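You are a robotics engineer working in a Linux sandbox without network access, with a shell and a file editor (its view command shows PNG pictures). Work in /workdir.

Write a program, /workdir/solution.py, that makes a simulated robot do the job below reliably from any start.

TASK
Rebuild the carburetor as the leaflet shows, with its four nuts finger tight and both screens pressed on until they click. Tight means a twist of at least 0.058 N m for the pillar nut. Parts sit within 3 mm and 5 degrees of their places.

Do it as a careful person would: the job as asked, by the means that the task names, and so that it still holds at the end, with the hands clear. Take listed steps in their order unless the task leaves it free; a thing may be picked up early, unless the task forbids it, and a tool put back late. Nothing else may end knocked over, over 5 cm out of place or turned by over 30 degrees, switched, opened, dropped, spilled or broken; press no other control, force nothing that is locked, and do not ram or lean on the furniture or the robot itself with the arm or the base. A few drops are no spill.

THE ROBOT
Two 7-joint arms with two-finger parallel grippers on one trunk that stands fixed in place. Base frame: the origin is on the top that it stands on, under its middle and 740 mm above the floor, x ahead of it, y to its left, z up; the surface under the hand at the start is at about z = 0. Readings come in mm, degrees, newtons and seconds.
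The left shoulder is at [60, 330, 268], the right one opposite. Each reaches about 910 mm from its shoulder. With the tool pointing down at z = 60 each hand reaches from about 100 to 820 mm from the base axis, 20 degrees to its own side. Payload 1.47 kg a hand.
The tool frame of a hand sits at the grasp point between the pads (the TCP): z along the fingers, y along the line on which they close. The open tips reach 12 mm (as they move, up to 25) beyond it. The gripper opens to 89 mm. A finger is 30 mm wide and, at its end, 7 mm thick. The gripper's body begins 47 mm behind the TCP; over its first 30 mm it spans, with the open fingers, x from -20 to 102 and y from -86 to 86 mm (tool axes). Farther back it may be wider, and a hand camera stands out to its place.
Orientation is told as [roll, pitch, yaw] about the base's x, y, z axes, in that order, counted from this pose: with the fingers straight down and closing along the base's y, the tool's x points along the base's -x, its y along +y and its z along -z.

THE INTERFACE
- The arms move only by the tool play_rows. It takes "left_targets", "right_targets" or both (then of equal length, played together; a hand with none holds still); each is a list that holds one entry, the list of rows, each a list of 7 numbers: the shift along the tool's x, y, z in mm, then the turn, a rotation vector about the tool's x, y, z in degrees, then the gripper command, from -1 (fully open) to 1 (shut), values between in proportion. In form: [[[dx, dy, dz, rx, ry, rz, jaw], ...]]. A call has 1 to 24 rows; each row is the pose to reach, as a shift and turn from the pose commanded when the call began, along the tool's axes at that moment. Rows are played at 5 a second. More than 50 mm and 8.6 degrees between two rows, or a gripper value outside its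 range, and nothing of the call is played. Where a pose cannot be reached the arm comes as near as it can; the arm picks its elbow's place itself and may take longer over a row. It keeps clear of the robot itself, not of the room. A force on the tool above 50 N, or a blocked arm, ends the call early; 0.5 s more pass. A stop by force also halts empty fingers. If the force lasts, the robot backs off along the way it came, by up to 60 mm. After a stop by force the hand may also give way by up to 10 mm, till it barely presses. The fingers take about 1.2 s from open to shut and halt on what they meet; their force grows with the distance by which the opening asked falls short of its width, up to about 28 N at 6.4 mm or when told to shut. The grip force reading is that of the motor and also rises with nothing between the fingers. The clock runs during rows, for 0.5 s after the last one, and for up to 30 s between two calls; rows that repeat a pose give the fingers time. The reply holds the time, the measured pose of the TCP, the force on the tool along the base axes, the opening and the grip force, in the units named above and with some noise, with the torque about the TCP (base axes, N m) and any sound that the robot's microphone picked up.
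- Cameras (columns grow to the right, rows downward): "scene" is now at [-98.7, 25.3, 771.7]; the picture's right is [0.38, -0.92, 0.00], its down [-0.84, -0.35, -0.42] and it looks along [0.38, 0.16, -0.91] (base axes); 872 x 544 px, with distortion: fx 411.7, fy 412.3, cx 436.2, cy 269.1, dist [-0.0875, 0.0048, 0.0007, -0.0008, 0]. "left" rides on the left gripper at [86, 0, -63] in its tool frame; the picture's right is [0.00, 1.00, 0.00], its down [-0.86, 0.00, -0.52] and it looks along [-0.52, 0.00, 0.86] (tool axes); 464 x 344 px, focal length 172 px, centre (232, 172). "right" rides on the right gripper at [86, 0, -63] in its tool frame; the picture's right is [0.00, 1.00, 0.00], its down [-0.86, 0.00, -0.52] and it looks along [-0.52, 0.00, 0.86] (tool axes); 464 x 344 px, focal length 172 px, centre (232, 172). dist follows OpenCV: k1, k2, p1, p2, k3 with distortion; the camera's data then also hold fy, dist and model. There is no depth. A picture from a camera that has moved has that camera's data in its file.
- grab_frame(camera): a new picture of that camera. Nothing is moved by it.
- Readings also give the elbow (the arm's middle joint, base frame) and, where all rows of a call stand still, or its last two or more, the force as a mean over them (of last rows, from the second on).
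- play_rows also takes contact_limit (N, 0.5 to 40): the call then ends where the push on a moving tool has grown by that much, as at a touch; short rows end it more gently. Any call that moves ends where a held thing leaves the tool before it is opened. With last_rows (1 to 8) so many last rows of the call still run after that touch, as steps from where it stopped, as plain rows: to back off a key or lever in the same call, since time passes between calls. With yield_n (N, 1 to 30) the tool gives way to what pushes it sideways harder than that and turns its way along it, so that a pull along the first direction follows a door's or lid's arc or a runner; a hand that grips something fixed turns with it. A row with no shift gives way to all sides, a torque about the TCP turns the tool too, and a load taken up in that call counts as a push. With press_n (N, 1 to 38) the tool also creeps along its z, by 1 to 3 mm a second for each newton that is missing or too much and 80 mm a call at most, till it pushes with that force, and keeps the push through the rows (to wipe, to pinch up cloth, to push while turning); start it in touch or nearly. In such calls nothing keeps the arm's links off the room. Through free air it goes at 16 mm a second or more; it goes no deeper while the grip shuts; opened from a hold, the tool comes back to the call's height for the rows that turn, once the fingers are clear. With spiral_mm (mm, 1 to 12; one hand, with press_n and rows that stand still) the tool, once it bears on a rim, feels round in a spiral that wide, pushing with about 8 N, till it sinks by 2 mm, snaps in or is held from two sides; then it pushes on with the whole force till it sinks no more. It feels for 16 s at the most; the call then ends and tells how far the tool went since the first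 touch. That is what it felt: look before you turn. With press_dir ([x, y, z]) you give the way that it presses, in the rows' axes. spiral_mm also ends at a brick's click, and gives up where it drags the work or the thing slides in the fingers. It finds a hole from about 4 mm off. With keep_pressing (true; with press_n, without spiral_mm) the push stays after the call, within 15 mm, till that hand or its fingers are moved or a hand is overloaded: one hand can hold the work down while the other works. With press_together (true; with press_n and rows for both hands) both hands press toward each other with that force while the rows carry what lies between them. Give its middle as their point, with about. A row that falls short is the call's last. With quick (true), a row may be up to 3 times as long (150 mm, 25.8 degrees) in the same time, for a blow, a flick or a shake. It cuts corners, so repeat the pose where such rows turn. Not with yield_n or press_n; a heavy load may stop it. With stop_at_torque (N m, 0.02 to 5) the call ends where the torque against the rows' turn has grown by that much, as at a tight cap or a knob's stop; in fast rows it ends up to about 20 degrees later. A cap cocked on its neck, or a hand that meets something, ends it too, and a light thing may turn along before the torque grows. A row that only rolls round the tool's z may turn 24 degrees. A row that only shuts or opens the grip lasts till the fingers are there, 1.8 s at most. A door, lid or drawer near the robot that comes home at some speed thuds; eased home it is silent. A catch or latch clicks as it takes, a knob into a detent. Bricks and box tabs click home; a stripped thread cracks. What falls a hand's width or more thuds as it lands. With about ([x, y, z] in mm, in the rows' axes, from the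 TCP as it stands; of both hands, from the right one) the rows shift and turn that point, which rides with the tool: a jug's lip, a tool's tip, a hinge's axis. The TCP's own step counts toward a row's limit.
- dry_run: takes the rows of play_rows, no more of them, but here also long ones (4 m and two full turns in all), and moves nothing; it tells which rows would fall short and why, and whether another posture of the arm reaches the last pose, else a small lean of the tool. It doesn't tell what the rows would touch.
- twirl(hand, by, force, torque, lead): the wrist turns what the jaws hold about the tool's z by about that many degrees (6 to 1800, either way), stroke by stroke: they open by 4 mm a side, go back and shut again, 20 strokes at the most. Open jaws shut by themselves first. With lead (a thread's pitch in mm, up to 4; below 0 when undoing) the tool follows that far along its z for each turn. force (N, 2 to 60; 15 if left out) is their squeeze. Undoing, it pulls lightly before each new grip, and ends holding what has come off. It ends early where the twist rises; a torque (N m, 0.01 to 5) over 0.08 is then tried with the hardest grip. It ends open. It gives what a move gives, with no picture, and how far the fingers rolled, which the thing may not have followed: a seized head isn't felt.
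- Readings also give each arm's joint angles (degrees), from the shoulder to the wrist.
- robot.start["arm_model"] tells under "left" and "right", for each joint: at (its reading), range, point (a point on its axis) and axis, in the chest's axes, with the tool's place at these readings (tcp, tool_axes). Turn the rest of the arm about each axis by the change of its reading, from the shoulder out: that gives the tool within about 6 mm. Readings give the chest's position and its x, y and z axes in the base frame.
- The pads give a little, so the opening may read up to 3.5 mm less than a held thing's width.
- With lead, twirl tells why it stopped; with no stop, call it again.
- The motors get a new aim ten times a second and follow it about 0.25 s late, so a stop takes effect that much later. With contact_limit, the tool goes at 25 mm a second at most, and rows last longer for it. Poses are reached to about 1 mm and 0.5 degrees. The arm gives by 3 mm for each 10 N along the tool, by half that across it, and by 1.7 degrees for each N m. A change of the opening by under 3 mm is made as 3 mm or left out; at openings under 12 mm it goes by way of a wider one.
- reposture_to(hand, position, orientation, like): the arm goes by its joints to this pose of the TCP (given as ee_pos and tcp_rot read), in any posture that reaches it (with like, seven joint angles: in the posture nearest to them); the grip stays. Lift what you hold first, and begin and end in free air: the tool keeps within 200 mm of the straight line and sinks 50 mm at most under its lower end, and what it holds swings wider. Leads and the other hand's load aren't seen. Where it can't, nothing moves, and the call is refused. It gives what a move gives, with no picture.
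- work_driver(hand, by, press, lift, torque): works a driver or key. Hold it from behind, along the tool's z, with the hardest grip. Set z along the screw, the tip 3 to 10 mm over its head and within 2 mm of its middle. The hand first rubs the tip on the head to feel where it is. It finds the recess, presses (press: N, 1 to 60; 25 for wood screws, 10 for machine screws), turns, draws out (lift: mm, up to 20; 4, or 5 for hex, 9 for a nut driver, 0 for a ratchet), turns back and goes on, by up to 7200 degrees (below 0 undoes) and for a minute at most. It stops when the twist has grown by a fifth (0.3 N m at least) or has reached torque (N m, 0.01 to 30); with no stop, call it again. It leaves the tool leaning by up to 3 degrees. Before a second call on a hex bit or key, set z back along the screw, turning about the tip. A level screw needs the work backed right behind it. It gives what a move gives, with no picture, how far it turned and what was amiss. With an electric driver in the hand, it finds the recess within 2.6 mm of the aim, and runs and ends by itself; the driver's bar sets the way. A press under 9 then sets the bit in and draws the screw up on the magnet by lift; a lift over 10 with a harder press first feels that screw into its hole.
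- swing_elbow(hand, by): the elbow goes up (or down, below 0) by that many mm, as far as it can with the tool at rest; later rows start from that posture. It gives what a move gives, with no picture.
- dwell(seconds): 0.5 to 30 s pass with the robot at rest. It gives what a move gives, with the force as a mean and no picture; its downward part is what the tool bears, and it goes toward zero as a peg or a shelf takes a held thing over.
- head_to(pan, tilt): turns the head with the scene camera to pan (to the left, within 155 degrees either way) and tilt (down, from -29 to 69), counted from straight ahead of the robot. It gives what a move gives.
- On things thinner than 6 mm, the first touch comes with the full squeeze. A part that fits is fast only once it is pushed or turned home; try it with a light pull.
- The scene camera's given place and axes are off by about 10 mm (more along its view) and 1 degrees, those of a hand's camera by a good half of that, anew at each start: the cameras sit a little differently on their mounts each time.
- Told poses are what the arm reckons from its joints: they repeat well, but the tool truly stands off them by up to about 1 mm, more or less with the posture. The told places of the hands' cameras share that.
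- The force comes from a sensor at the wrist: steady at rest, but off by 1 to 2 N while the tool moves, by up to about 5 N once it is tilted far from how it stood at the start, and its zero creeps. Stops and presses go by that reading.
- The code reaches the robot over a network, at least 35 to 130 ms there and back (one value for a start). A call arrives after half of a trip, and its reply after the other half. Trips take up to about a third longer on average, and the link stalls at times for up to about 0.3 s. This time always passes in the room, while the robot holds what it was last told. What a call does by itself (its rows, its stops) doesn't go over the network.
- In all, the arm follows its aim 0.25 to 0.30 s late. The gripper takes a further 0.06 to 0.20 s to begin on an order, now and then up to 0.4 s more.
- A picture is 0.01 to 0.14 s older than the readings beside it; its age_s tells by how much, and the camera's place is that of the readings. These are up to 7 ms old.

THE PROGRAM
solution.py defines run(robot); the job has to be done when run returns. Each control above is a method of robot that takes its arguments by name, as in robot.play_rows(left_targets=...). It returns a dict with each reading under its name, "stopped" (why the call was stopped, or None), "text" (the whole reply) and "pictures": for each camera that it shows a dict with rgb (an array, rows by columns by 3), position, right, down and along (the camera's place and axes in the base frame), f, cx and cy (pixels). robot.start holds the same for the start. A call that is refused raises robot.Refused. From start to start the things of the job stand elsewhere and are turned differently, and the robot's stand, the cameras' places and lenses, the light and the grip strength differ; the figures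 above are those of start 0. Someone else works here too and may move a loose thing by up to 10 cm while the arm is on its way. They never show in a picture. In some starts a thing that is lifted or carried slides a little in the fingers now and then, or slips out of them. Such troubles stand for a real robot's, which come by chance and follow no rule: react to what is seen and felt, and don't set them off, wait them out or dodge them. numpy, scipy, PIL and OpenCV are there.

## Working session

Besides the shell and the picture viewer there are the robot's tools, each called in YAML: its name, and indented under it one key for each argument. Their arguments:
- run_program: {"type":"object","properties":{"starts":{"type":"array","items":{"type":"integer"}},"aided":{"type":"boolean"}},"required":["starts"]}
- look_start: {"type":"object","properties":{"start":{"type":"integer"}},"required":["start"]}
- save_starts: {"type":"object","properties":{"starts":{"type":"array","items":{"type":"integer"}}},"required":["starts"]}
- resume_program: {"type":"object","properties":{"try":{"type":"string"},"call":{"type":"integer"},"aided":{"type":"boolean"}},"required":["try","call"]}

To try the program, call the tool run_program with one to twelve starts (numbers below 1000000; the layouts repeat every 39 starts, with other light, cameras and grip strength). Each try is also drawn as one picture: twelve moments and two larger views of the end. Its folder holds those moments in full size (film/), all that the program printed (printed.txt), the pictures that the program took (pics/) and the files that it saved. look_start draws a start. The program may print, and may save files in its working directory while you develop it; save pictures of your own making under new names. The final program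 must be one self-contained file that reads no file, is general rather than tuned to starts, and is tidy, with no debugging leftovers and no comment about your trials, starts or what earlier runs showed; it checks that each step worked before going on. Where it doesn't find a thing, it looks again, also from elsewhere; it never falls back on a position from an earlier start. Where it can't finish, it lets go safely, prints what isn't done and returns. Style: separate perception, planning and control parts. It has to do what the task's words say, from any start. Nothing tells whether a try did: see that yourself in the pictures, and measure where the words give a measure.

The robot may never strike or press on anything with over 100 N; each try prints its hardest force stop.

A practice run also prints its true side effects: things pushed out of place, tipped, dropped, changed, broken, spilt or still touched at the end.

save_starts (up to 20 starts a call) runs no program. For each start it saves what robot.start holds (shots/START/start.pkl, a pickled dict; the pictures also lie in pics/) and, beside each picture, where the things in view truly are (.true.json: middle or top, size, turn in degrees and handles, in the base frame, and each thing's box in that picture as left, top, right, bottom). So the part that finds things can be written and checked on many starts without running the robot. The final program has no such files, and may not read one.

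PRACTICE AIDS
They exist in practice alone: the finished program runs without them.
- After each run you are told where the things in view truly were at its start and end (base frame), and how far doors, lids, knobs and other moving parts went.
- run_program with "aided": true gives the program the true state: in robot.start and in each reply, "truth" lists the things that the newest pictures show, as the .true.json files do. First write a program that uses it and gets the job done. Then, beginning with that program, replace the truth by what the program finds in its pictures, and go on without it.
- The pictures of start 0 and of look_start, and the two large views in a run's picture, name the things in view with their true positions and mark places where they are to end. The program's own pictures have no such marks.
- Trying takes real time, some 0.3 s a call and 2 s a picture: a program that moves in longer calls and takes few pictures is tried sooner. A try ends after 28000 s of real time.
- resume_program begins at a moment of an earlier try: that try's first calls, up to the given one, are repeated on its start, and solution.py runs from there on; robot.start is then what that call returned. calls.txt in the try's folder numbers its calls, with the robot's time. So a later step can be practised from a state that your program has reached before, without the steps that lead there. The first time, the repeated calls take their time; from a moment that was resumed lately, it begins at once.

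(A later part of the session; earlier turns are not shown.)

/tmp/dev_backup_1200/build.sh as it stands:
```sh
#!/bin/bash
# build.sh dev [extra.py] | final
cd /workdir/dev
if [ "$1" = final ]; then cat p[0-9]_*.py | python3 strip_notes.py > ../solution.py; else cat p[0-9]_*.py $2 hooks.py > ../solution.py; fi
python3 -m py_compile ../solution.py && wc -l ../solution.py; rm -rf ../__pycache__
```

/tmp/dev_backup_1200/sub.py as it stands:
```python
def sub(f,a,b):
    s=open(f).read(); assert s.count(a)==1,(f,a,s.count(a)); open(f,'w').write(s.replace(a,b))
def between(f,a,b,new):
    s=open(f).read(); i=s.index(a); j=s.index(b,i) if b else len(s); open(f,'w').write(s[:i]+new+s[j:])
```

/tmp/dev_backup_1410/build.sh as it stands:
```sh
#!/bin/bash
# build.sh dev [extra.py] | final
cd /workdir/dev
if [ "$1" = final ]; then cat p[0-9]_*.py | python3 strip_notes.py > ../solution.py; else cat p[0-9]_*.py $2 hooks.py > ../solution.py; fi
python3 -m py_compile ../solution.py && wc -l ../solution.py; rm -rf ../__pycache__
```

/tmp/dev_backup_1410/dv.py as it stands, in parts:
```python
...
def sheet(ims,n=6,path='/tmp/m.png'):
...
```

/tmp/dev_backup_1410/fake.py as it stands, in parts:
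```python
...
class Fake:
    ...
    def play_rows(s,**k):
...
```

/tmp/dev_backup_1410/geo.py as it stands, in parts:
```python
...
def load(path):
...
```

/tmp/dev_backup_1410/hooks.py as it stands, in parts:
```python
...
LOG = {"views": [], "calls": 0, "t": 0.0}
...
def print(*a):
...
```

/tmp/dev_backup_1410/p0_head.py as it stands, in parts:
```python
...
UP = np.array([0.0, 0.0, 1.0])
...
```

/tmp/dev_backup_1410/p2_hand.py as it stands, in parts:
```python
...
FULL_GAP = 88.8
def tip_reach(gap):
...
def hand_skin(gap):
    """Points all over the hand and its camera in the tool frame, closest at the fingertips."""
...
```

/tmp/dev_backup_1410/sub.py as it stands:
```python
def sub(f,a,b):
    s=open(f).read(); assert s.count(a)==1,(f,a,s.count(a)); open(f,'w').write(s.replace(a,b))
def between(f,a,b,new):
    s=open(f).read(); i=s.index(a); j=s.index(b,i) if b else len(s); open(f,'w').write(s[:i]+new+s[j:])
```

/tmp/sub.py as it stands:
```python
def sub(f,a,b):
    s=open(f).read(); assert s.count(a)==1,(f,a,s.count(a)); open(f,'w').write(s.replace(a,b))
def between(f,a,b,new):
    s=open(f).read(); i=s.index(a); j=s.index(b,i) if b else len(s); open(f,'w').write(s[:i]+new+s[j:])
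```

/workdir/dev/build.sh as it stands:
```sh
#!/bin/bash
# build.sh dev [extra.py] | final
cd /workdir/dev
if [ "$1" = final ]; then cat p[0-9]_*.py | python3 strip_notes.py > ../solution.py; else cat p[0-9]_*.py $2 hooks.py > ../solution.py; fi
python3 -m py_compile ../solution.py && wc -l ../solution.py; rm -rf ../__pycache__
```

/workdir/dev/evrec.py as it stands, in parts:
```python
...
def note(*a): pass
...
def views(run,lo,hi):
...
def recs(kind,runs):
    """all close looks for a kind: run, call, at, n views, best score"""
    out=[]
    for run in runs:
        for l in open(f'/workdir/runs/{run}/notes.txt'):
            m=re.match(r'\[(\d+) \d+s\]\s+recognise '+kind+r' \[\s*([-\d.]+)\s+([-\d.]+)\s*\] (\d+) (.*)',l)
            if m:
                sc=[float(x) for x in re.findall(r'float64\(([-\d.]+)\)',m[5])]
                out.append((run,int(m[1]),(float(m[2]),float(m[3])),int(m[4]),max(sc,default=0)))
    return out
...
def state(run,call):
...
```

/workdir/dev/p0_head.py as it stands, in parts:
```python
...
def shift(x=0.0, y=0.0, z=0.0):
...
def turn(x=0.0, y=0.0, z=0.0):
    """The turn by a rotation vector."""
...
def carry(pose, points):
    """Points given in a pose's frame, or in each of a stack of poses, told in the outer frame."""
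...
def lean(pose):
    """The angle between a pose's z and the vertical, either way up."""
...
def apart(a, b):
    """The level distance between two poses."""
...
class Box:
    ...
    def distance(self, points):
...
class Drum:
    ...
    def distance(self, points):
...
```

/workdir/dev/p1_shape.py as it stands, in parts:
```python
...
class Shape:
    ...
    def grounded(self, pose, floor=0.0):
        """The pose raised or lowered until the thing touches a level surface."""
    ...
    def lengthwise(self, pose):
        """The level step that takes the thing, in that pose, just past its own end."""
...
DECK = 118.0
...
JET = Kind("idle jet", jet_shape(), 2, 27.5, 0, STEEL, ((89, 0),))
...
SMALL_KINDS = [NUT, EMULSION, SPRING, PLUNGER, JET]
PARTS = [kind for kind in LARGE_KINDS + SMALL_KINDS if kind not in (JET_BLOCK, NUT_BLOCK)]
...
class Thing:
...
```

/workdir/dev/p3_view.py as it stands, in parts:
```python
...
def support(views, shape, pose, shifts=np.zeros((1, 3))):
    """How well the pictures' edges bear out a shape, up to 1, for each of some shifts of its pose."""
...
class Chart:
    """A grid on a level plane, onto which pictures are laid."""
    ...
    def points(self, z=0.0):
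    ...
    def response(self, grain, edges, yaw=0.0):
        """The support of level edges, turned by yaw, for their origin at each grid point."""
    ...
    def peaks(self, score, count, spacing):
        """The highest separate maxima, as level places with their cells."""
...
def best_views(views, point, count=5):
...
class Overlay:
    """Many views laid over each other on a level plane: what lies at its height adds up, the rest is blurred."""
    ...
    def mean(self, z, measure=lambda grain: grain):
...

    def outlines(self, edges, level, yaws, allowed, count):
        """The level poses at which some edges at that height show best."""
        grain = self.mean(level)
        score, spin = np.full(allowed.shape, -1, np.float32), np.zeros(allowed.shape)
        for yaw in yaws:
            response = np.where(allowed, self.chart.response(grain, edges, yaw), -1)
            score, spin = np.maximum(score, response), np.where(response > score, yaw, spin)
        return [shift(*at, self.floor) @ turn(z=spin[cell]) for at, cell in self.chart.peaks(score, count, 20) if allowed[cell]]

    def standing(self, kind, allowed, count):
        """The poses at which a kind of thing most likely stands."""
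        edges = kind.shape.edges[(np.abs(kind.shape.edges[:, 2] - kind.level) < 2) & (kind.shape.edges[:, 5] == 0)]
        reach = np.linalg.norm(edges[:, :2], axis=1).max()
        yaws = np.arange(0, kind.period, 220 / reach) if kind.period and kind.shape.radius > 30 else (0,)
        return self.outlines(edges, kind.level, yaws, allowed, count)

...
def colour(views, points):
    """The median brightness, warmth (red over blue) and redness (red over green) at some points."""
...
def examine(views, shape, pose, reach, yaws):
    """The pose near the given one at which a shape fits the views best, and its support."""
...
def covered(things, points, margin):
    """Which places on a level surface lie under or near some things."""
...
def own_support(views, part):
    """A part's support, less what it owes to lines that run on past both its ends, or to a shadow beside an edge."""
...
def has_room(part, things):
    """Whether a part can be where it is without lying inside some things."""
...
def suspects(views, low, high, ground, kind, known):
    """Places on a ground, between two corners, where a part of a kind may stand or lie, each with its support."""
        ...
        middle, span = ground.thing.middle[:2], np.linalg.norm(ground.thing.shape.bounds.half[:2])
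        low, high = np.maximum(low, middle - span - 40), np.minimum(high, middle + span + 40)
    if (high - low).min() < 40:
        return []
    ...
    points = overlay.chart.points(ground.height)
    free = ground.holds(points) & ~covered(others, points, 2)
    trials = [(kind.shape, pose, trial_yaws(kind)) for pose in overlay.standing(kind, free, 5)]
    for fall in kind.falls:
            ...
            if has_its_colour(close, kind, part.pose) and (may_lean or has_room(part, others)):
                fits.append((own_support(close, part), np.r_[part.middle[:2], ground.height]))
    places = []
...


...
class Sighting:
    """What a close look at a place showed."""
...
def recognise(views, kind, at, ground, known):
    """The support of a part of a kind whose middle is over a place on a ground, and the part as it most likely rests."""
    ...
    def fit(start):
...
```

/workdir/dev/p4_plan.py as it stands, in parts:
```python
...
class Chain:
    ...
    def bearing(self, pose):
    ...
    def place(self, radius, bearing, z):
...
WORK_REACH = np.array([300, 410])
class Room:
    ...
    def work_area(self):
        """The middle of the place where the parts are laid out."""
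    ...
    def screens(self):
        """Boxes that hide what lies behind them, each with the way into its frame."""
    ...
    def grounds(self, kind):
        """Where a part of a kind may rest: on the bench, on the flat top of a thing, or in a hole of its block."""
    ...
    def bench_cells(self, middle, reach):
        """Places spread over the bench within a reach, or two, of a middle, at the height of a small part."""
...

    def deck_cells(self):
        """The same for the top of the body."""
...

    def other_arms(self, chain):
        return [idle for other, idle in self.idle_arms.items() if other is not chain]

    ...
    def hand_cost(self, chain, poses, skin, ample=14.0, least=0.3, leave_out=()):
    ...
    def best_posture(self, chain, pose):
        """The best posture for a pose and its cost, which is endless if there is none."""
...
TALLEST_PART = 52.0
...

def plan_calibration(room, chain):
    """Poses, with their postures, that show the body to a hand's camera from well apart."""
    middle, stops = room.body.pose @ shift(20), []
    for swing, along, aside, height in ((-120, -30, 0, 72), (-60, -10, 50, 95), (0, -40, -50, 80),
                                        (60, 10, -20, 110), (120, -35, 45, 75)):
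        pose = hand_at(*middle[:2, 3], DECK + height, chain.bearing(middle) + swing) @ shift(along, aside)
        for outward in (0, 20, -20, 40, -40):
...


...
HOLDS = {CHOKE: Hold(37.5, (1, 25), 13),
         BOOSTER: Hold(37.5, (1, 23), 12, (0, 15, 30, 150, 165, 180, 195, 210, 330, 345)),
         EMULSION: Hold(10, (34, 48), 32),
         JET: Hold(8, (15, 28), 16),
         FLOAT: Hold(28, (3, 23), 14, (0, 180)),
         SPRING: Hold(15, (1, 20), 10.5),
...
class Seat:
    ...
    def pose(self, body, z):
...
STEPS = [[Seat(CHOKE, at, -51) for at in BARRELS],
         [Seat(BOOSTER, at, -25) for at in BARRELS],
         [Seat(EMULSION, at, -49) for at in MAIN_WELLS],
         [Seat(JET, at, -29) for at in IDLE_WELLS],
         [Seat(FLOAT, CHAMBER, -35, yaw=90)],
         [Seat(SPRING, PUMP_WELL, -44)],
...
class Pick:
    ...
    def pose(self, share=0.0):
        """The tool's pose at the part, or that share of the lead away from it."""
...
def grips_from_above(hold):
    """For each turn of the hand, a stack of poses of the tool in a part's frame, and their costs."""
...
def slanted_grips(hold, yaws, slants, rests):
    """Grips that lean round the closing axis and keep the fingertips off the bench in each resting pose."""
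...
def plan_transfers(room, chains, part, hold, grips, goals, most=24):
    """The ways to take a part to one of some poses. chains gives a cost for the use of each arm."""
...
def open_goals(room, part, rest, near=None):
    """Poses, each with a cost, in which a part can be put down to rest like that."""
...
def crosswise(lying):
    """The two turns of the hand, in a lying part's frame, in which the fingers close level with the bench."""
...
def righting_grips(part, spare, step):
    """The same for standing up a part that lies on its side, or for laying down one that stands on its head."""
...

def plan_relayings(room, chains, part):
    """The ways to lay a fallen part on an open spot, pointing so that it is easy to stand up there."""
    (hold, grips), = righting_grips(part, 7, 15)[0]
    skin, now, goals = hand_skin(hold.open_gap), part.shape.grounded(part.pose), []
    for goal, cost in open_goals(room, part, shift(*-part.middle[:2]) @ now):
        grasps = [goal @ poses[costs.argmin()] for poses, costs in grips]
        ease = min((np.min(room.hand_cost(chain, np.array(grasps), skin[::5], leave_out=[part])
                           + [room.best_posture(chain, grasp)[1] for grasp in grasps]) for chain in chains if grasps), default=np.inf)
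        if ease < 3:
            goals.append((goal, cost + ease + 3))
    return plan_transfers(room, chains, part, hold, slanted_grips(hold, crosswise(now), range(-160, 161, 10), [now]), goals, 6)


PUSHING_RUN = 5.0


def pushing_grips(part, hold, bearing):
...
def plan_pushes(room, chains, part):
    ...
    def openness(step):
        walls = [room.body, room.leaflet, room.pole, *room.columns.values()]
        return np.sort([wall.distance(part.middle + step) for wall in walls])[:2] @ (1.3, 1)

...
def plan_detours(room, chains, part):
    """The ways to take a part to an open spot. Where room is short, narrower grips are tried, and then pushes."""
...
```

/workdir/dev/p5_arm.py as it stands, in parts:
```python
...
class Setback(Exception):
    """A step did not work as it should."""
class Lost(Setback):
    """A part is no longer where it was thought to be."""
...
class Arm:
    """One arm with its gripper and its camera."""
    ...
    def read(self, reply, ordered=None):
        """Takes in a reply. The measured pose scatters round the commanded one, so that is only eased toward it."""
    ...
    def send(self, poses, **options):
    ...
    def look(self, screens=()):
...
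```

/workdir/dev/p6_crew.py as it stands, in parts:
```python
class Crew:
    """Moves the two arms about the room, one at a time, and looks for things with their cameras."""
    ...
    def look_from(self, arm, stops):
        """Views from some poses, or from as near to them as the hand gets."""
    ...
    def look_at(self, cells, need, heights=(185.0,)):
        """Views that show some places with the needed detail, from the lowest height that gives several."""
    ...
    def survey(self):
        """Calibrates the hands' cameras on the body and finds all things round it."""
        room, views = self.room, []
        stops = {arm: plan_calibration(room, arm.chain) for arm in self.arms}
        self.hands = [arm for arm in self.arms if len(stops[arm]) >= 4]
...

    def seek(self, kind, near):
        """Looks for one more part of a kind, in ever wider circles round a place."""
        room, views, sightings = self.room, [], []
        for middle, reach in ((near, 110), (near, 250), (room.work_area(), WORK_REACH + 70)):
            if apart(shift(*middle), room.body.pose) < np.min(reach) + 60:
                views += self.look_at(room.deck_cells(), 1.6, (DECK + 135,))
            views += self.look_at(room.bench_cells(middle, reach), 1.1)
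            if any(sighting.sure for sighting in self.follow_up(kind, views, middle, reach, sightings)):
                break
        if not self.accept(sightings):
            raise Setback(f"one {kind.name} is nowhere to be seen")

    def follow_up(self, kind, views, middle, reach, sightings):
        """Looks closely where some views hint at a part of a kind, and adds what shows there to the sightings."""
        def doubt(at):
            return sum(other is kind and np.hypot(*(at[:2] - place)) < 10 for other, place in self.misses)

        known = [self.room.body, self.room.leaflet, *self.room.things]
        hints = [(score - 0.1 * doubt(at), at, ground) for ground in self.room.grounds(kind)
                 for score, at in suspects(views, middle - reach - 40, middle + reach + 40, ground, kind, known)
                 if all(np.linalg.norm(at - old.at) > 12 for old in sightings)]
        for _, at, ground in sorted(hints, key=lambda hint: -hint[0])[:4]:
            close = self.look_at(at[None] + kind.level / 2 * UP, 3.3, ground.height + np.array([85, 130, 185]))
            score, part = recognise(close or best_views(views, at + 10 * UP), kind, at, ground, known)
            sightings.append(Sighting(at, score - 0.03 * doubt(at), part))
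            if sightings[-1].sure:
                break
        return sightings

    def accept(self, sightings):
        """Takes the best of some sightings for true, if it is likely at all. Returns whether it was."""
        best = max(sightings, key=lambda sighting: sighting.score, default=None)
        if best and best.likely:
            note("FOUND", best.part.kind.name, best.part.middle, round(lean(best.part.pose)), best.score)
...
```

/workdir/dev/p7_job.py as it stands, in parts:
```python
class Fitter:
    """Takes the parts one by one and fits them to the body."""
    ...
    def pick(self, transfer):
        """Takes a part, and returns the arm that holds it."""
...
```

View /tmp/m.png

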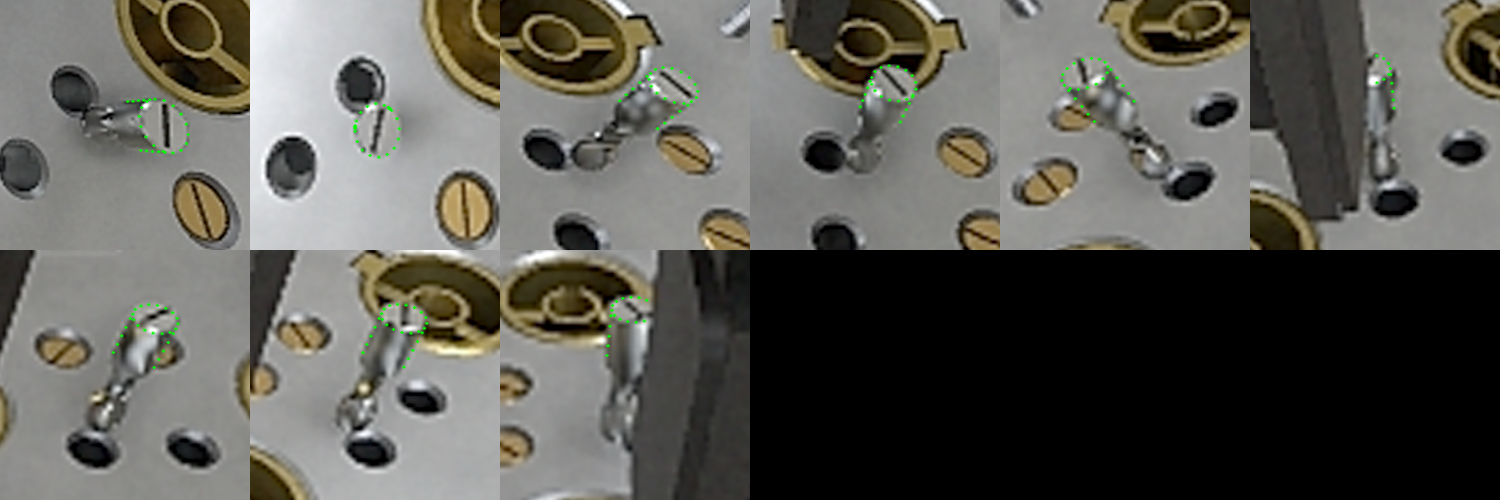

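```bash
cd /workdir/dev; cat > /tmp/e.py <<'E'
exec(open('sub.py').read())
f='p4_plan.py'
between(f,'    def deck_cells','    def other_arms','')
sub(f,'''def plan_calibration(room, chain):
    """Poses, with their postures, that show the body to a hand's camera from well apart."""
    middle, stops = room.body.pose @ shift(20), []
''','''def plan_body_views(room, chain, higher=0.0):
    """Poses, with their postures, that show the body to a hand's camera from well apart."""
    middle, stops = room.body.pose @ shift(20), []
''')
sub(f,"DECK + height, chain.bearing(middle)","DECK + height + higher, chain.bearing(middle)")
f='p6_crew.py'
sub(f,"plan_calibration(room, arm.chain)","plan_body_views(room, arm.chain)")
sub(f,'''        room, views, sightings = self.room, [], []
        for middle, reach in ((near, 110), (near, 250), (room.work_area(), WORK_REACH + 70)):
            if apart(shift(*middle), room.body.pose) < np.min(reach) + 60:
                views += self.look_at(room.deck_cells(), 1.6, (DECK + 135,))
''','''        room, views, sightings, deck_seen = self.room, [], [], False
        for middle, reach in ((near, 110), (near, 250), (room.work_area(), WORK_REACH + 70)):
            if not deck_seen and apart(shift(*middle), room.body.pose) < np.min(reach) + 40:
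                views += self.look_from(self.working, plan_body_views(room, self.working.chain, 30))
                deck_seen = True
''')
sub(f,'''            score, part = recognise(close or best_views(views, at + 10 * UP), kind, at, ground, known)
''','''            if not close or ground.height >= DECK:
                close = best_views(close + views, at + 10 * UP, 6)
            score, part = recognise(close, kind, at, ground, known)
''')
E
python3 - < /tmp/e.py; cat > /tmp/a.py <<'E'
exec(open('evrec.py').read())
run='035_start11'; f=state(run,360); room=f.room
W=views(run,360,700)
for v in W: v.screens+=room.screens()
known=[room.body,room.leaflet,*room.things]; near=np.array([290,435])
for calls in ((692,363,377,640,580,369,367),(363,365,377,640,580),(363,365,640,369,513)):
    V=[v for v in W if v.call in calls]
    g=room.grounds(JET)[1]
    H=suspects(V,near-150,near+150,g,JET,known)
    print([(round(float(s),2),at.round().tolist()) for s,at in H[:6]])
    for s,at in H[:5]:
        sc,p=recognise(best_views(V,at+10*UP,6),JET,at,g,known); print('   ',round(sc,2),p and (p.middle,round(lean(p.pose))))
# lying jets: rank in suspects
J=pickle.load(open('/tmp/jets.pkl','rb')); F=pickle.load(open('/tmp/jetfits.pkl','rb'))
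for i in [0,1,4,5,7,9,17,18,19,21,27]:
    run,call,at,n,_=J[i]; L=open(f'/workdir/runs/{run}/notes.txt').read().split('\n')
    ss=[int(l[1:l.index(' ')]) for l in L if 'suspects idle jet' in l and int(l[1:l.index(' ')])<=call]
    lost=[int(l[1:l.index(' ')]) for l in L if ('Setback: the idle jet' in l or 'pushed' in l) and int(l[1:l.index(' ')])<=ss[-1]]
    if not lost: continue
    V=views(run,lost[-1]+1,ss[-1]); room=state(run,call).room
    room.things=[t for t in room.things if t.kind is not JET or t.pose[2,3]>50 or np.hypot(*(t.pose[:2,3]-at))>25]
    for v in V: v.screens+=room.screens()
    known=[room.body,room.leaflet,*room.things]; near=np.array(at)
    H=sorted([(s,a) for g in room.grounds(JET) for s,a in suspects(V,near-150,near+150,g,JET,known)],key=lambda h:-h[0])
    print(i,len(V),[(round(float(s),2),'T' if np.hypot(*(a[:2]-at))<10 else round(a[2])) for s,a in H[:6]])
E
time python3 - < /tmp/a.py
```

```text
[(0.41, [336.0, 379.0, 118.0]), (0.27, [388.0, 415.0, 118.0])]
    0.42 (array([335.81, 378.81, 132.  ]), 0)
    0.27 (array([388.01, 415.26, 131.99]), 0)
[(0.43, [290.0, 418.0, 118.0]), (0.34, [316.0, 435.0, 118.0]), (0.29, [280.0, 486.0, 118.0]), (0.28, [337.0, 497.0, 118.0]), (0.27, [388.0, 415.0, 118.0]), (0.25, [312.0, 478.0, 118.0])]
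    0.43 (array([290.05, 417.73, 131.89]), 0)
    0.34 (array([316.35, 435.39, 131.91]), 0)
    0.29 (array([292.8 , 481.67, 121.65]), 89)
    0.3 (array([337.43, 497.21, 131.49]), 0)
    0.27 (array([388.01, 415.26, 131.99]), 0)
[(0.27, [388.0, 415.0, 118.0]), (0.26, [312.0, 476.0, 118.0]), (0.2, [287.0, 386.0, 118.0]), (0.18, [263.0, 376.0, 118.0])]
    0.27 (array([388.01, 415.26, 131.99]), 0)
    0.28 (array([308.75, 477.01, 127.52]), 64)
    0.24 (array([286.57, 383.25, 121.65]), 89)
    0.17 (array([263.53, 376.24, 132.08]), 0)
0 4 [(0.63, 'T'), (0.6, 118), (0.42, 0), (0.38, 0), (0.34, 118), (0.28, 118)]
1 3 [(0.6, 'T'), (0.6, 118), (0.52, 118), (0.34, 22), (0.31, 0), (0.22, 0)]
4 45 [(0.54, 'T'), (0.31, 22), (0.28, 22), (0.26, 22), (0.23, 118), (0.21, 0)]
5 3 [(0.64, 'T'), (0.58, 22), (0.53, 118), (0.48, 0), (0.37, 118), (0.36, 118)]
7 3 [(0.51, 118), (0.45, 118), (0.36, 22), (0.34, 'T'), (0.3, 0), (0.29, 0)]
9 3 [(0.59, 'T'), (0.46, 118), (0.28, 0), (0.25, 0), (0.24, 0), (0.24, 22)]
17 3 [(0.84, 22), (0.68, 'T'), (0.4, 0), (0.35, 22), (0.31, 0), (0.29, 22)]
18 3 [(0.67, 'T'), (0.55, 118), (0.34, 0), (0.25, 22), (0.25, 22), (0.23, 22)]
19 3 [(0.55, 'T'), (0.33, 0), (0.32, 0), (0.3, 0), (0.29, 22), (0.28, 0)]
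21 3 [(0.57, 'T'), (0.4, 118), (0.35, 118), (0.31, 22), (0.31, 22), (0.3, 0)]
27 3 [(0.53, 'T'), (0.45, 118), (0.42, 118), (0.37, 0), (0.34, 118), (0.32, 22)]
real	0m51.884s
user	0m50.738s
sys	0m1.104s
```

```bash
cd /workdir/dev; cat > /tmp/e.py <<'E'
exec(open('sub.py').read())
f='p3_view.py'
sub(f,"self.chart.peaks(score, count, 20) if allowed[cell]]","self.chart.peaks(score, count, spacing) if allowed[cell]]")
sub(f,"def outlines(self, edges, level, yaws, allowed, count):","def outlines(self, edges, level, yaws, allowed, count, spacing=20):")
sub(f,"def standing(self, kind, allowed, count):","def standing(self, kind, allowed, count, spacing=20):")
sub(f,"return self.outlines(edges, kind.level, yaws, allowed, count)","return self.outlines(edges, kind.level, yaws, allowed, count, spacing)")
sub(f,"for pose in overlay.standing(kind, free, 5)]","for pose in overlay.standing(kind, free, *((16, 8) if kind in SMALL_KINDS else (5, 20)))]")
sub(f,"fits.append((own_support(close, part), np.r_[part.middle[:2], ground.height]))","fits.append((own_support(close, part) / (1 + 0.6 / len(close) ** 2), np.r_[part.middle[:2], ground.height]))")
f='p6_crew.py'
between(f,'    def seek(self','    def accept','''    def seek(self, kind, near):
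        """Looks for one more part of a kind, in ever wider circles round a place."""
        room, views, sightings, highest = self.room, [], [], TALLEST_PART
        for middle, reach in ((near, 110), (near, 250), (room.work_area(), WORK_REACH + 70)):
            if highest < DECK and apart(shift(*middle), room.body.pose) < np.min(reach) + 30:
                views += self.look_from(self.working, plan_body_views(room, self.working.chain, 30))
                highest = np.inf
            views += self.look_at(room.bench_cells(middle, reach), 1.1)
            if any(sighting.sure for sighting in self.follow_up(kind, views, middle, reach, sightings, highest)):
                break
        if not self.accept(sightings):
            raise Setback(f"one {kind.name} is nowhere to be seen")

    def follow_up(self, kind, views, middle, reach, sightings, highest=TALLEST_PART):
        """Looks closely where some views hint at a part of a kind, and adds what shows there to the sightings."""
        def doubt(at):
            return sum(other is kind and np.hypot(*(at[:2] - place)) < 10 for other, place in self.misses)

        known = [self.room.body, self.room.leaflet, *self.room.things]
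        hints = [(score - 0.1 * doubt(at), at, ground) for ground in self.room.grounds(kind) if ground.height < highest
                 for score, at in suspects(views, middle - reach - 40, middle + reach + 40, ground, kind, known)
                 if all(np.linalg.norm(at - old.at) > 12 for old in sightings)]
        for _, at, ground in sorted(hints, key=lambda hint: -hint[0])[:4]:
            close = self.look_at(at[None] + kind.level / 2 * UP, 3.3, ground.height + np.array([85, 130, 185]))
            if not close or ground.height > TALLEST_PART:
                close = best_views(close + views, at + 10 * UP, 6)
            score, part = recognise(close, kind, at, ground, known)
            sightings.append(Sighting(at, score - 0.03 * doubt(at), part))
            if sightings[-1].sure:
                break
        return sightings

''')
E
python3 - < /tmp/e.py; time python3 - < /tmp/a.py
```

```text
[(0.27, [280.0, 486.0, 118.0]), (0.26, [336.0, 379.0, 118.0]), (0.19, [283.0, 402.0, 118.0]), (0.18, [295.0, 443.0, 118.0])]
    0.26 (array([280.01, 486.1 , 132.06]), 0)
    0.42 (array([335.81, 378.81, 132.  ]), 0)
    0.19 (array([283.42, 401.99, 131.73]), 0)
    0.25 (array([297.87, 454.71, 121.65]), 89)
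[(0.42, [290.0, 418.0, 118.0]), (0.33, [316.0, 435.0, 118.0]), (0.28, [280.0, 486.0, 118.0]), (0.26, [337.0, 497.0, 118.0]), (0.24, [312.0, 478.0, 118.0]), (0.24, [260.0, 496.0, 118.0])]
    0.43 (array([290.05, 417.73, 131.89]), 0)
    0.34 (array([316.35, 435.39, 131.91]), 0)
    0.29 (array([292.8 , 481.67, 121.65]), 89)
    0.3 (array([337.43, 497.21, 131.49]), 0)
    0.23 (array([309.92, 479.37, 123.66]), 81)
[(0.36, [318.0, 419.0, 118.0]), (0.29, [285.0, 465.0, 118.0]), (0.26, [293.0, 384.0, 118.0]), (0.26, [290.0, 417.0, 118.0]), (0.25, [312.0, 476.0, 118.0]), (0.23, [301.0, 440.0, 118.0])]
    0.38 (array([316.3 , 419.11, 132.09]), 0)
    0.31 (array([284.61, 465.21, 131.98]), 0)
    0.27 (array([285.98, 379.83, 131.75]), 0)
    0.25 (array([289.75, 417.3 , 132.09]), 0)
    0.28 (array([308.75, 477.01, 127.52]), 64)
0 4 [(0.6, 'T'), (0.41, 0), (0.38, 118), (0.36, 0), (0.26, 0), (0.24, 22)]
1 3 [(0.57, 'T'), (0.38, 118), (0.33, 118), (0.32, 22), (0.29, 0), (0.19, 0)]
4 45 [(0.53, 'T'), (0.31, 22), (0.25, 22), (0.25, 22), (0.22, 118), (0.21, 0)]
5 3 [(0.6, 'T'), (0.36, 22), (0.33, 118), (0.3, 0), (0.28, 118), (0.27, 22)]
7 3 [(0.35, 22), (0.32, 'T'), (0.32, 118), (0.31, 0), (0.31, 118), (0.28, 0)]
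9 3 [(0.55, 'T'), (0.29, 118), (0.26, 0), (0.26, 0), (0.25, 118), (0.23, 0)]
17 3 [(0.64, 'T'), (0.52, 22), (0.33, 22), (0.29, 22), (0.27, 0), (0.27, 22)]
18 3 [(0.63, 'T'), (0.32, 0), (0.28, 118), (0.26, 0), (0.24, 22), (0.23, 22)]
19 3 [(0.52, 'T'), (0.3, 0), (0.28, 0), (0.27, 22), (0.23, 22), (0.21, 22)]
21 3 [(0.54, 'T'), (0.3, 118), (0.29, 22), (0.29, 22), (0.28, 0), (0.27, 118)]
27 3 [(0.5, 'T'), (0.35, 0), (0.32, 0), (0.3, 22), (0.28, 118), (0.26, 118)]
real	1m10.125s
user	1m9.103s
sys	0m0.967s
```

```bash
cd /workdir/dev; cat > /tmp/a.py <<'E'
exec(open('evrec.py').read())
run='035_start11'; f=state(run,360); room=f.room
W=views(run,360,700)
for v in W: v.screens+=room.screens()
known=[room.body,room.leaflet,*room.things]; near=np.array([297.4,432.9])
print([(t.kind.name,t.pose[:3,3].round()) for t in room.things if apart(t.pose,shift(*near))<60])
ims=[]
for calls in ((692,363,377,640,580,369,367),(363,365,377,640,580),(363,365,640,369,513)):
    V=[v for v in W if v.call in calls]; g=room.grounds(JET)[1]
    ov=Overlay(V,Chart(near-100,near+100,1.25),118); pts=ov.chart.points(118)
    free=g.holds(pts)&~covered(known[1:],pts,2)
    e=JET.shape.edges; R=ov.chart.response(ov.mean(27.5),e)
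    print(R[78:83,78:83].max(),free[80,80],[(p[:2,3].round(),round(float(R[int((p[1,3]-ov.chart.low[1])/1.25),int((p[0,3]-ov.chart.low[0])/1.25)]),2)) for p in ov.standing(JET,free,8,8)])
    close=best_views(V,(*near,132),6); pose,s=examine(close,JET.shape,shift(*near,118),5,(0,)); print(s,pose[:3,3],own_support(close,Thing(JET.shape,pose,JET)),colour(close,carry(pose,JET.shape.core)),has_room(Thing(JET.shape,pose,JET),known[1:]), support(close,JET.shape,pose,np.outer((0,1,-1),JET.shape.lengthwise(pose))))
    ims.append(cv2.resize(np.dstack([np.clip(R*500,0,255),free*80,0*R]).astype(np.uint8),None,fx=3,fy=3))
sheet(ims,3)
E
time python3 - < /tmp/a.py
```

```text
[('choke tube', array([304., 470.,  67.])), ('choke tube', array([305., 380.,  67.])), ('booster venturi', array([304., 470.,  93.])), ('booster venturi', array([305., 380.,  93.])), ('emulsion tube', array([321., 436.,  69.])), ('emulsion tube', array([322., 415.,  69.]))]
0.22098982 True [(array([349., 373.]), 0.52), (array([280., 377.]), 0.46), (array([345., 450.]), 0.43), (array([289., 382.]), 0.42), (array([331., 378.]), 0.42), (array([381., 414.]), 0.42), (array([310., 374.]), 0.37), (array([357., 414.]), 0.36)]
0.3932527432852243 [297.29 432.82 118.06] 0.3932527432852243 [-0.39  0.04  0.01] True [ 0.39 -0.03  0.05]
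0.1942141 True [(array([291., 418.]), 0.51), (array([280., 487.]), 0.46), (array([290., 437.]), 0.45), (array([260., 497.]), 0.44), (array([345., 450.]), 0.43), (array([336., 475.]), 0.43), (array([301., 464.]), 0.42), (array([381., 414.]), 0.42)]
0.2659714177065595 [297.3  432.81 118.06] 0.2659714177065595 [-0.3   0.03  0.01] True [ 0.27 -0.04  0.04]
0.282259 True [(array([301., 464.]), 0.87), (array([290., 435.]), 0.63), (array([290., 418.]), 0.57), (array([316., 435.]), 0.47), (array([285., 465.]), 0.45), (array([345., 450.]), 0.43), (array([262., 377.]), 0.43), (array([294., 384.]), 0.42)]
0.3011680463735889 [297.37 432.78 118.26] 0.28769961389670184 [-0.31  0.03  0.01] True [0.3  0.01 0.12]
real	0m2.901s
user	0m2.548s
sys	0m0.344s
```

```bash
cd /workdir/dev; cat > /tmp/a.py <<'E'
exec(open('evrec.py').read())
import time
K={k.name:k for k in PARTS}
def story(f,part,seat):
    room=f.room; costs={a.chain:0 for a in f.crew.hands}; kind=part.kind; hold=HOLDS[kind]; t=time.time()
    end=seat.pose(room.body.pose,seat.let_go)
    goals=[(end@turn(z=yaw),0.0) for yaw in range(0,360,kind.period if kind.period>60 else 15)]
    direct=plan_transfers(room,costs,part,hold,grips_from_above(hold),goals) if part.upright else []
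    det=plan_detours(room,costs,part) if not direct or min(d.pick.cost for d in direct)>7 else []
    for name,T in (('direct',direct),('detour',det)):
        if T:
            b=min(T,key=lambda x:x.cost); tips=carry(b.pick.pose(),[(x,0,tip_reach(b.pick.hold.width)) for x in(-15.5,15.5)])
            print('   ',name,type(b).__name__,len(T),'cost %.1f pick %.1f lean %.0f->%.0f goal lean %.0f'%(b.cost,b.pick.cost,lean(b.pick.pose()),lean(b.end),lean(b.goal)),'tip z',tips[:,2],round(time.time()-t,1))
for run,c0,kn,pose,xy in pickle.load(open('/tmp/found.pkl','rb')):
    f=state(run,c0); room=f.room; kind=K[kn]
    room.things.remove(min((t for t in room.things if t.kind is kind),key=lambda t:np.hypot(*(t.pose[:2,3]-xy))))
    part=Thing(kind.shape if pose[2,2]>.75 else kind.shape.fallen,pose,kind); room.things.append(part)
    print(run,kn); story(f,part,next(s for st in STEPS for s in st if s.kind is kind and s not in f.placed))
J=pickle.load(open('/tmp/jets.pkl','rb')); F=pickle.load(open('/tmp/jetfits.pkl','rb'))
for i in [0,4,5,7,12,17,18,21,27]:
    run,call,at,n,_=J[i]; f=state(run,call); room=f.room
    room.things=[t for t in room.things if t.kind is not JET or t.pose[2,3]>50 or np.hypot(*(t.pose[:2,3]-at))>25]
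    part=Thing(JET.shape.fallen,JET.shape.grounded(F[i][0]),JET); room.things.append(part)
    print(i,run,at); story(f,part,STEPS[3][0])
E
time python3 - < /tmp/a.py
```

```text
035_start2 trumpet
    detour Transfer 178 cost 5.9 pick 2.4 lean 0->0 goal lean 90 tip z [17.6 17.6] 2.5
035_start5 trumpet
    direct Transfer 64 cost 0.2 pick 0.0 lean 25->0 goal lean 0 tip z [22.94 36.04] 1.9
035_start12 trumpet
    direct Transfer 48 cost 0.1 pick 0.0 lean 12->0 goal lean 0 tip z [32.9  29.33] 1.0
035_start16 emulsion tube
    direct Transfer 576 cost 10.4 pick 0.3 lean 0->0 goal lean 0 tip z [53.84 53.84] 0.7
035_start11 idle jet
    direct Transfer 576 cost 8.2 pick 0.0 lean 0->0 goal lean 0 tip z [133.99 133.99] 0.8
0 035_start2 (319.96, -113.55)
    detour Transfer 50 cost 6.6 pick 5.3 lean 51->39 goal lean 0 tip z [ 0.85 24.94] 3.0
4 035_start2 (317.36, -195.88)
    detour Transfer 298 cost 7.1 pick 3.8 lean 10->10 goal lean 90 tip z [6.59 1.2 ] 4.9
5 035_start7 (425.37, -107.59)
    detour Transfer 220 cost 8.2 pick 4.1 lean 10->10 goal lean 90 tip z [1.2  6.59] 4.1
7 035_start7 (382.38, -162.02)
    detour Transfer 169 cost 9.1 pick 5.3 lean 10->10 goal lean 90 tip z [6.59 1.2 ] 3.8
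12 035_start7 (384.72, -209.9)
17 035_start12 (406.63, 95.61)
    detour Transfer 358 cost 10.1 pick 6.5 lean 20->20 goal lean 90 tip z [ 1.59 12.2 ] 5.3
18 035_start12 (425.38, 42.52)
    detour Transfer 355 cost 7.2 pick 3.8 lean 10->10 goal lean 90 tip z [6.59 1.2 ] 6.1
21 035_start19 (493.63, 4.38)
    detour Transfer 364 cost 11.3 pick 7.5 lean 0->0 goal lean 90 tip z [1.9 1.9] 7.9
27 035_start11 (389.99, 402.07)
real	1m3.527s
user	1m3.048s
sys	0m0.460s
```

```bash
cd /workdir/dev; cat > /tmp/e.py <<'E'
exec(open('sub.py').read())
f='p4_plan.py'
between(f,'def plan_relayings','PUSHING_RUN','''def plan_relayings(room, chains, part):
    """The ways to lay a fallen part on an open spot, pointing so that it is easy to stand up there."""
    (hold, grips), = righting_grips(part, 7, 15)[0]
    if not grips:
        return []
    skin, now, goals = hand_skin(hold.open_gap)[::5], part.shape.grounded(part.pose), []
    poses, costs = (np.array(column) for column in zip(*((poses[costs.argmin()], costs.min()) for poses, costs in grips)))
    for goal, cost in open_goals(room, part, shift(*-part.middle[:2]) @ now):
        ease = min(np.min(costs + room.hand_cost(chain, goal @ poses, skin, leave_out=[part])
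                          + [room.best_posture(chain, grasp)[1] for grasp in goal @ poses]) for chain in chains)
        if ease < costs.min() + 3:
            goals.append((goal, cost + ease + 3))
    return plan_transfers(room, chains, part, hold, slanted_grips(hold, crosswise(now), range(-160, 161, 10), [now]), goals, 6)


''')
sub(f,'''        walls = [room.body, room.leaflet, room.pole, *room.columns.values()]
        return np.sort''','''        blocks = [thing for thing in room.things if thing.kind not in PARTS]
        walls = [room.body, room.leaflet, room.pole, *room.columns.values(), *blocks]
        return np.sort''')
E
python3 - < /tmp/e.py; time python3 - < /tmp/a.py
```

```text
035_start2 trumpet
    detour Transfer 172 cost 7.1 pick 2.4 lean 0->0 goal lean 90 tip z [17.6 17.6] 2.5
035_start5 trumpet
    direct Transfer 64 cost 0.2 pick 0.0 lean 25->0 goal lean 0 tip z [22.94 36.04] 1.8
035_start12 trumpet
    direct Transfer 48 cost 0.1 pick 0.0 lean 12->0 goal lean 0 tip z [32.9  29.33] 1.0
035_start16 emulsion tube
    direct Transfer 576 cost 10.4 pick 0.3 lean 0->0 goal lean 0 tip z [53.84 53.84] 0.7
035_start11 idle jet
    direct Transfer 576 cost 8.2 pick 0.0 lean 0->0 goal lean 0 tip z [133.99 133.99] 0.8
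0 035_start2 (319.96, -113.55)
    detour Transfer 50 cost 6.6 pick 5.3 lean 51->39 goal lean 0 tip z [ 0.85 24.94] 2.9
4 035_start2 (317.36, -195.88)
    detour Transfer 298 cost 11.9 pick 3.8 lean 10->10 goal lean 90 tip z [6.59 1.2 ] 4.7
5 035_start7 (425.37, -107.59)
    detour Transfer 214 cost 12.9 pick 4.1 lean 10->10 goal lean 90 tip z [1.2  6.59] 4.0
7 035_start7 (382.38, -162.02)
    detour Transfer 169 cost 13.8 pick 5.3 lean 10->10 goal lean 90 tip z [6.59 1.2 ] 4.0
12 035_start7 (384.72, -209.9)
17 035_start12 (406.63, 95.61)
    detour Transfer 358 cost 14.9 pick 6.5 lean 20->20 goal lean 90 tip z [ 1.59 12.2 ] 5.5
18 035_start12 (425.38, 42.52)
    detour Transfer 355 cost 12.0 pick 3.8 lean 10->10 goal lean 90 tip z [6.59 1.2 ] 6.4
21 035_start19 (493.63, 4.38)
    detour Transfer 353 cost 11.7 pick 10.4 lean 54->36 goal lean 0 tip z [ 1.36 26.43] 8.5
27 035_start11 (389.99, 402.07)
real	1m5.752s
user	1m5.048s
sys	0m0.680s
```

```bash
cd /workdir/dev; cat > /tmp/c.py <<'E'
exec(open('/tmp/a.py').read().split('for run,c0,kn')[0])
def why(f,part):
    room=f.room
    (hold,grips),=righting_grips(part,7,5)[0]
    print('  axis',part.pose[:3,2],len(grips))
    for poses,costs in grips[::2]:
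        g=part.pose@poses[costs.argmin()]
        print('    lean %.0f z'%lean(g),g[:3,2],'x',g[:3,0],'own %.1f'%costs.min(),[ '%.1f+%.1f'%(room.best_posture(a.chain,g)[1],room.hand_cost(a.chain,g[None],hand_skin(hold.open_gap),leave_out=[part])[0]) for a in f.crew.hands])
run,c0,kn,pose,xy=pickle.load(open('/tmp/found.pkl','rb'))[0]
f=state(run,c0); room=f.room; kind=K[kn]
room.things.remove(min((t for t in room.things if t.kind is kind),key=lambda t:np.hypot(*(t.pose[:2,3]-xy))))
part=Thing(kind.shape.fallen,pose,kind); room.things.append(part); why(f,part)
J=pickle.load(open('/tmp/jets.pkl','rb')); F=pickle.load(open('/tmp/jetfits.pkl','rb'))
for i in [4,18,12]:
    run,call,at,n,_=J[i]; f=state(run,call); room=f.room
    room.things=[t for t in room.things if t.kind is not JET or t.pose[2,3]>50 or np.hypot(*(t.pose[:2,3]-at))>25]
    part=Thing(JET.shape.fallen,JET.shape.grounded(F[i][0]),JET); room.things.append(part)
    print(i,run,at,room.body.pose[:2,3],[(t.kind.name,round(t.distance(part.middle))) for t in room.things if t is not part and t.distance(part.middle)<60]); why(f,part)
E
time python3 - < /tmp/c.py
```

```text
  axis [0.95 0.3  0.  ] 30
    lean 63 z [-0.85 -0.27 -0.45] x [-0.43 -0.14  0.89] own 0.9 ['inf+inf', 'inf+inf']
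    lean 57 z [-0.8  -0.25 -0.54] x [-0.52 -0.17  0.84] own 1.1 ['inf+inf', 'inf+inf']
    lean 51 z [-0.74 -0.24 -0.63] x [-0.6  -0.19  0.78] own 1.2 ['inf+inf', 'inf+inf']
    lean 45 z [-0.67 -0.21 -0.71] x [-0.67 -0.21  0.71] own 1.4 ['inf+inf', 'inf+inf']
    lean 39 z [-0.6  -0.19 -0.78] x [-0.74 -0.24  0.63] own 1.5 ['inf+inf', 'inf+inf']
    lean 33 z [-0.52 -0.17 -0.84] x [-0.8  -0.25  0.54] own 1.6 ['inf+inf', 'inf+inf']
    lean 27 z [-0.43 -0.14 -0.89] x [-0.85 -0.27  0.45] own 1.8 ['inf+inf', 'inf+inf']
    lean 21 z [-0.34 -0.11 -0.93] x [-0.89 -0.28  0.36] own 1.9 ['inf+0.1', 'inf+0.1']
    lean 60 z [-0.83 -0.26 -0.5 ] x [ 0.48  0.15 -0.87] own 1.0 ['inf+inf', 'inf+inf']
    lean 54 z [-0.77 -0.25 -0.59] x [ 0.56  0.18 -0.81] own 1.1 ['inf+inf', 'inf+inf']
    lean 48 z [-0.71 -0.23 -0.67] x [ 0.64  0.2  -0.74] own 1.3 ['inf+inf', 'inf+inf']
    lean 42 z [-0.64 -0.2  -0.74] x [ 0.71  0.23 -0.67] own 1.4 ['inf+inf', 'inf+inf']
    lean 36 z [-0.56 -0.18 -0.81] x [ 0.77  0.25 -0.59] own 1.6 ['inf+inf', 'inf+inf']
    lean 30 z [-0.48 -0.15 -0.87] x [ 0.83  0.26 -0.5 ] own 1.7 ['inf+inf', 'inf+inf']
    lean 24 z [-0.39 -0.12 -0.91] x [ 0.87  0.28 -0.41] own 1.8 ['inf+inf', 'inf+inf']
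4 035_start2 (317.36, -195.88) [304.77  25.22] []
  axis [-0.97 -0.24  0.  ] 28
    lean 63 z [ 0.87  0.21 -0.45] x [0.44 0.11 0.89] own 4.3 ['inf+0.0', 'inf+0.0']
    lean 54 z [ 0.79  0.19 -0.59] x [0.57 0.14 0.81] own 5.2 ['inf+0.0', 'inf+0.0']
    lean 48 z [ 0.72  0.18 -0.67] x [0.65 0.16 0.74] own 5.3 ['inf+0.0', 'inf+0.0']
    lean 42 z [ 0.65  0.16 -0.74] x [0.72 0.18 0.67] own 5.5 ['inf+0.0', 'inf+0.0']
    lean 36 z [ 0.57  0.14 -0.81] x [0.79 0.19 0.59] own 4.7 ['inf+inf', 'inf+inf']
    lean 30 z [ 0.49  0.12 -0.87] x [0.84 0.21 0.5 ] own 5.1 ['inf+0.0', 'inf+0.0']
    lean 24 z [ 0.39  0.1  -0.91] x [0.89 0.22 0.41] own 5.6 ['1.9+0.0', '2.4+0.0']
    lean 63 z [ 0.87  0.21 -0.45] x [-0.44 -0.11 -0.89] own 4.3 ['inf+inf', 'inf+inf']
    lean 54 z [ 0.79  0.19 -0.59] x [-0.57 -0.14 -0.81] own 5.2 ['inf+inf', 'inf+inf']
    lean 48 z [ 0.72  0.18 -0.67] x [-0.65 -0.16 -0.74] own 5.3 ['inf+inf', 'inf+inf']
    lean 42 z [ 0.65  0.16 -0.74] x [-0.72 -0.18 -0.67] own 5.5 ['inf+inf', 'inf+inf']
    lean 36 z [ 0.57  0.14 -0.81] x [-0.79 -0.19 -0.59] own 4.7 ['inf+inf', 'inf+inf']
    lean 30 z [ 0.49  0.12 -0.87] x [-0.84 -0.21 -0.5 ] own 5.1 ['inf+0.0', 'inf+0.0']
    lean 24 z [ 0.39  0.1  -0.91] x [-0.89 -0.22 -0.41] own 5.6 ['1.9+0.0', '2.5+0.0']
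18 035_start12 (425.38, 42.52) [304.86 225.11] [('jet block', 36), ('float', 44), ('idle jet', 47)]
  axis [0.99 0.13 0.  ] 28
    lean 63 z [-0.88 -0.12 -0.45] x [-0.45 -0.06  0.89] own 4.3 ['inf+inf', 'inf+inf']
    lean 54 z [-0.8  -0.11 -0.59] x [-0.58 -0.08  0.81] own 5.2 ['inf+inf', 'inf+inf']
    lean 48 z [-0.74 -0.1  -0.67] x [-0.66 -0.09  0.74] own 5.3 ['inf+inf', 'inf+inf']
    lean 42 z [-0.66 -0.09 -0.74] x [-0.74 -0.1   0.67] own 5.5 ['3.2+2.1', '3.2+2.1']
    lean 36 z [-0.58 -0.08 -0.81] x [-0.8  -0.11  0.59] own 4.7 ['1.2+inf', '1.3+inf']
    lean 30 z [-0.5  -0.07 -0.87] x [-0.86 -0.12  0.5 ] own 5.1 ['0.2+0.6', '0.3+0.6']
    lean 24 z [-0.4  -0.05 -0.91] x [-0.91 -0.12  0.41] own 5.6 ['0.1+0.2', '0.2+0.2']
    lean 63 z [-0.88 -0.12 -0.45] x [ 0.45  0.06 -0.89] own 4.3 ['inf+inf', 'inf+inf']
    lean 54 z [-0.8  -0.11 -0.59] x [ 0.58  0.08 -0.81] own 5.2 ['inf+inf', 'inf+inf']
    lean 48 z [-0.74 -0.1  -0.67] x [ 0.66  0.09 -0.74] own 5.3 ['inf+inf', 'inf+inf']
    lean 42 z [-0.66 -0.09 -0.74] x [ 0.74  0.1  -0.67] own 5.5 ['2.9+inf', '2.9+inf']
    lean 36 z [-0.58 -0.08 -0.81] x [ 0.8   0.11 -0.59] own 4.7 ['1.0+inf', '1.0+inf']
    lean 30 z [-0.5  -0.07 -0.87] x [ 0.86  0.12 -0.5 ] own 5.1 ['0.1+inf', '0.1+inf']
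    lean 24 z [-0.4  -0.05 -0.91] x [ 0.91  0.12 -0.41] own 5.6 ['0.0+inf', '0.0+inf']
12 035_start7 (384.72, -209.9) [254.76 -24.87] [('jet block', 5), ('pump plunger', 43)]
  axis [-0.1  -0.99  0.  ] 28
    lean 63 z [ 0.09  0.89 -0.45] x [0.05 0.45 0.89] own 4.3 ['inf+inf', '2.8+inf']
    lean 54 z [ 0.08  0.8  -0.59] x [0.06 0.58 0.81] own 5.2 ['inf+inf', '1.5+inf']
    lean 48 z [ 0.08  0.74 -0.67] x [0.07 0.67 0.74] own 5.3 ['inf+inf', '0.8+inf']
    lean 42 z [ 0.07  0.67 -0.74] x [0.08 0.74 0.67] own 5.5 ['inf+inf', '0.5+inf']
    lean 36 z [ 0.06  0.58 -0.81] x [0.08 0.8  0.59] own 4.7 ['inf+inf', '0.3+inf']
    lean 30 z [ 0.05  0.5  -0.87] x [0.09 0.86 0.5 ] own 5.1 ['inf+inf', '0.2+inf']
    lean 24 z [ 0.04  0.4  -0.91] x [0.09 0.91 0.41] own 5.6 ['inf+inf', '0.0+inf']
    lean 63 z [ 0.09  0.89 -0.45] x [-0.05 -0.45 -0.89] own 4.3 ['inf+inf', '1.8+inf']
    lean 54 z [ 0.08  0.8  -0.59] x [-0.06 -0.58 -0.81] own 5.2 ['inf+inf', '1.0+inf']
    lean 48 z [ 0.08  0.74 -0.67] x [-0.07 -0.67 -0.74] own 5.3 ['inf+inf', '0.6+inf']
    lean 42 z [ 0.07  0.67 -0.74] x [-0.08 -0.74 -0.67] own 5.5 ['inf+inf', '0.5+inf']
    lean 36 z [ 0.06  0.58 -0.81] x [-0.08 -0.8  -0.59] own 4.7 ['inf+inf', '0.3+inf']
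    lean 30 z [ 0.05  0.5  -0.87] x [-0.09 -0.86 -0.5 ] own 5.1 ['inf+inf', '0.2+inf']
    lean 24 z [ 0.04  0.4  -0.91] x [-0.09 -0.91 -0.41] own 5.6 ['inf+inf', '0.0+inf']
real	0m1.149s
user	0m1.105s
sys	0m0.036s
```

```bash
cd /workdir/dev; cat > x4.py <<'E'


# experiment: only some steps, each part dropped once on its way (sometimes over the deck)
_rng = np.random.default_rng()
_to_drop = {}
_play = Arm.play


def _dropping_play(self, poses, **options):
    if self.load and self.load.part.kind.name in _to_drop and len(poses) > 9 and not options:
        room, kind = LOG["crew"].room, self.load.part.kind
        off = [room.body.distance(p[:3, 3] * [1, 1, 0] + [0, 0, 110]) for p in poses]
        if _to_drop[kind.name] == "deck":
            ks = [k for k in range(3, len(poses)) if max(off[k - 2:k + 1]) < 0][:1]
        else:
            ks = [k for k in range(3, len(poses)) if min(off[k - 2:k + 1]) > 35 + self.load.part.shape.radius and poses[k][2, 3] < 200]
        if ks:
            k = int(_rng.choice(ks))
            mode = _to_drop.pop(kind.name)
            rows = self.rows(poses[:k + 1] + [poses[k]] * (2 * (mode == "deck")) if k < 21 else poses[:k + 1])
            for row in rows[self.side + "_targets"][0][-3 + (mode == "deck"):]:
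                row[6] = float(1 - 2 * min((self.load.width + 8) / FULL_GAP, 1))
            self.read(self.robot.play_rows(**rows), poses[k])
            load, self.load = self.load, None
            note("INJECTED", mode, load.part.kind.name, self.pose[:3, 3])
            self.send([self.commanded] * 3)
            raise Lost(load.part, (self.pose @ load.pose)[:3, 3], "was dropped for practice")
    return _play(self, poses, **options)


Arm.play = _dropping_play
_set_gap = Arm.set_gap


def _watched_set_gap(self, gap):
    _set_gap(self, gap)
    if lean(self.pose) > 20:
        self.look()


Arm.set_gap = _watched_set_gap


def run(robot):
    crew = Crew(robot)
    crew.survey()
    fitter = Fitter(crew)
    for seat, mode in ((STEPS[2][0], "deck" if _rng.random() < 0.5 else "bench"), (STEPS[3][0], "bench"), (STEPS[3][1], "bench"), (STEPS[7][0], None), (STEPS[8][0], "deck" if _rng.random() < 0.4 else "bench")):
        note("checkpoint", fitter)
        _to_drop.clear()
        if mode:
            _to_drop[seat.kind.name] = mode
        try:
            fitter.fit(seat)
            note("DONE", seat.kind.name)
        except Setback as setback:
            print("FAILED", seat.kind.name, setback)
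            fitter.last_seen.clear()
            if crew.working.load:
                break
E
./build.sh dev x4.py
```

```text
2656 ../solution.py
```

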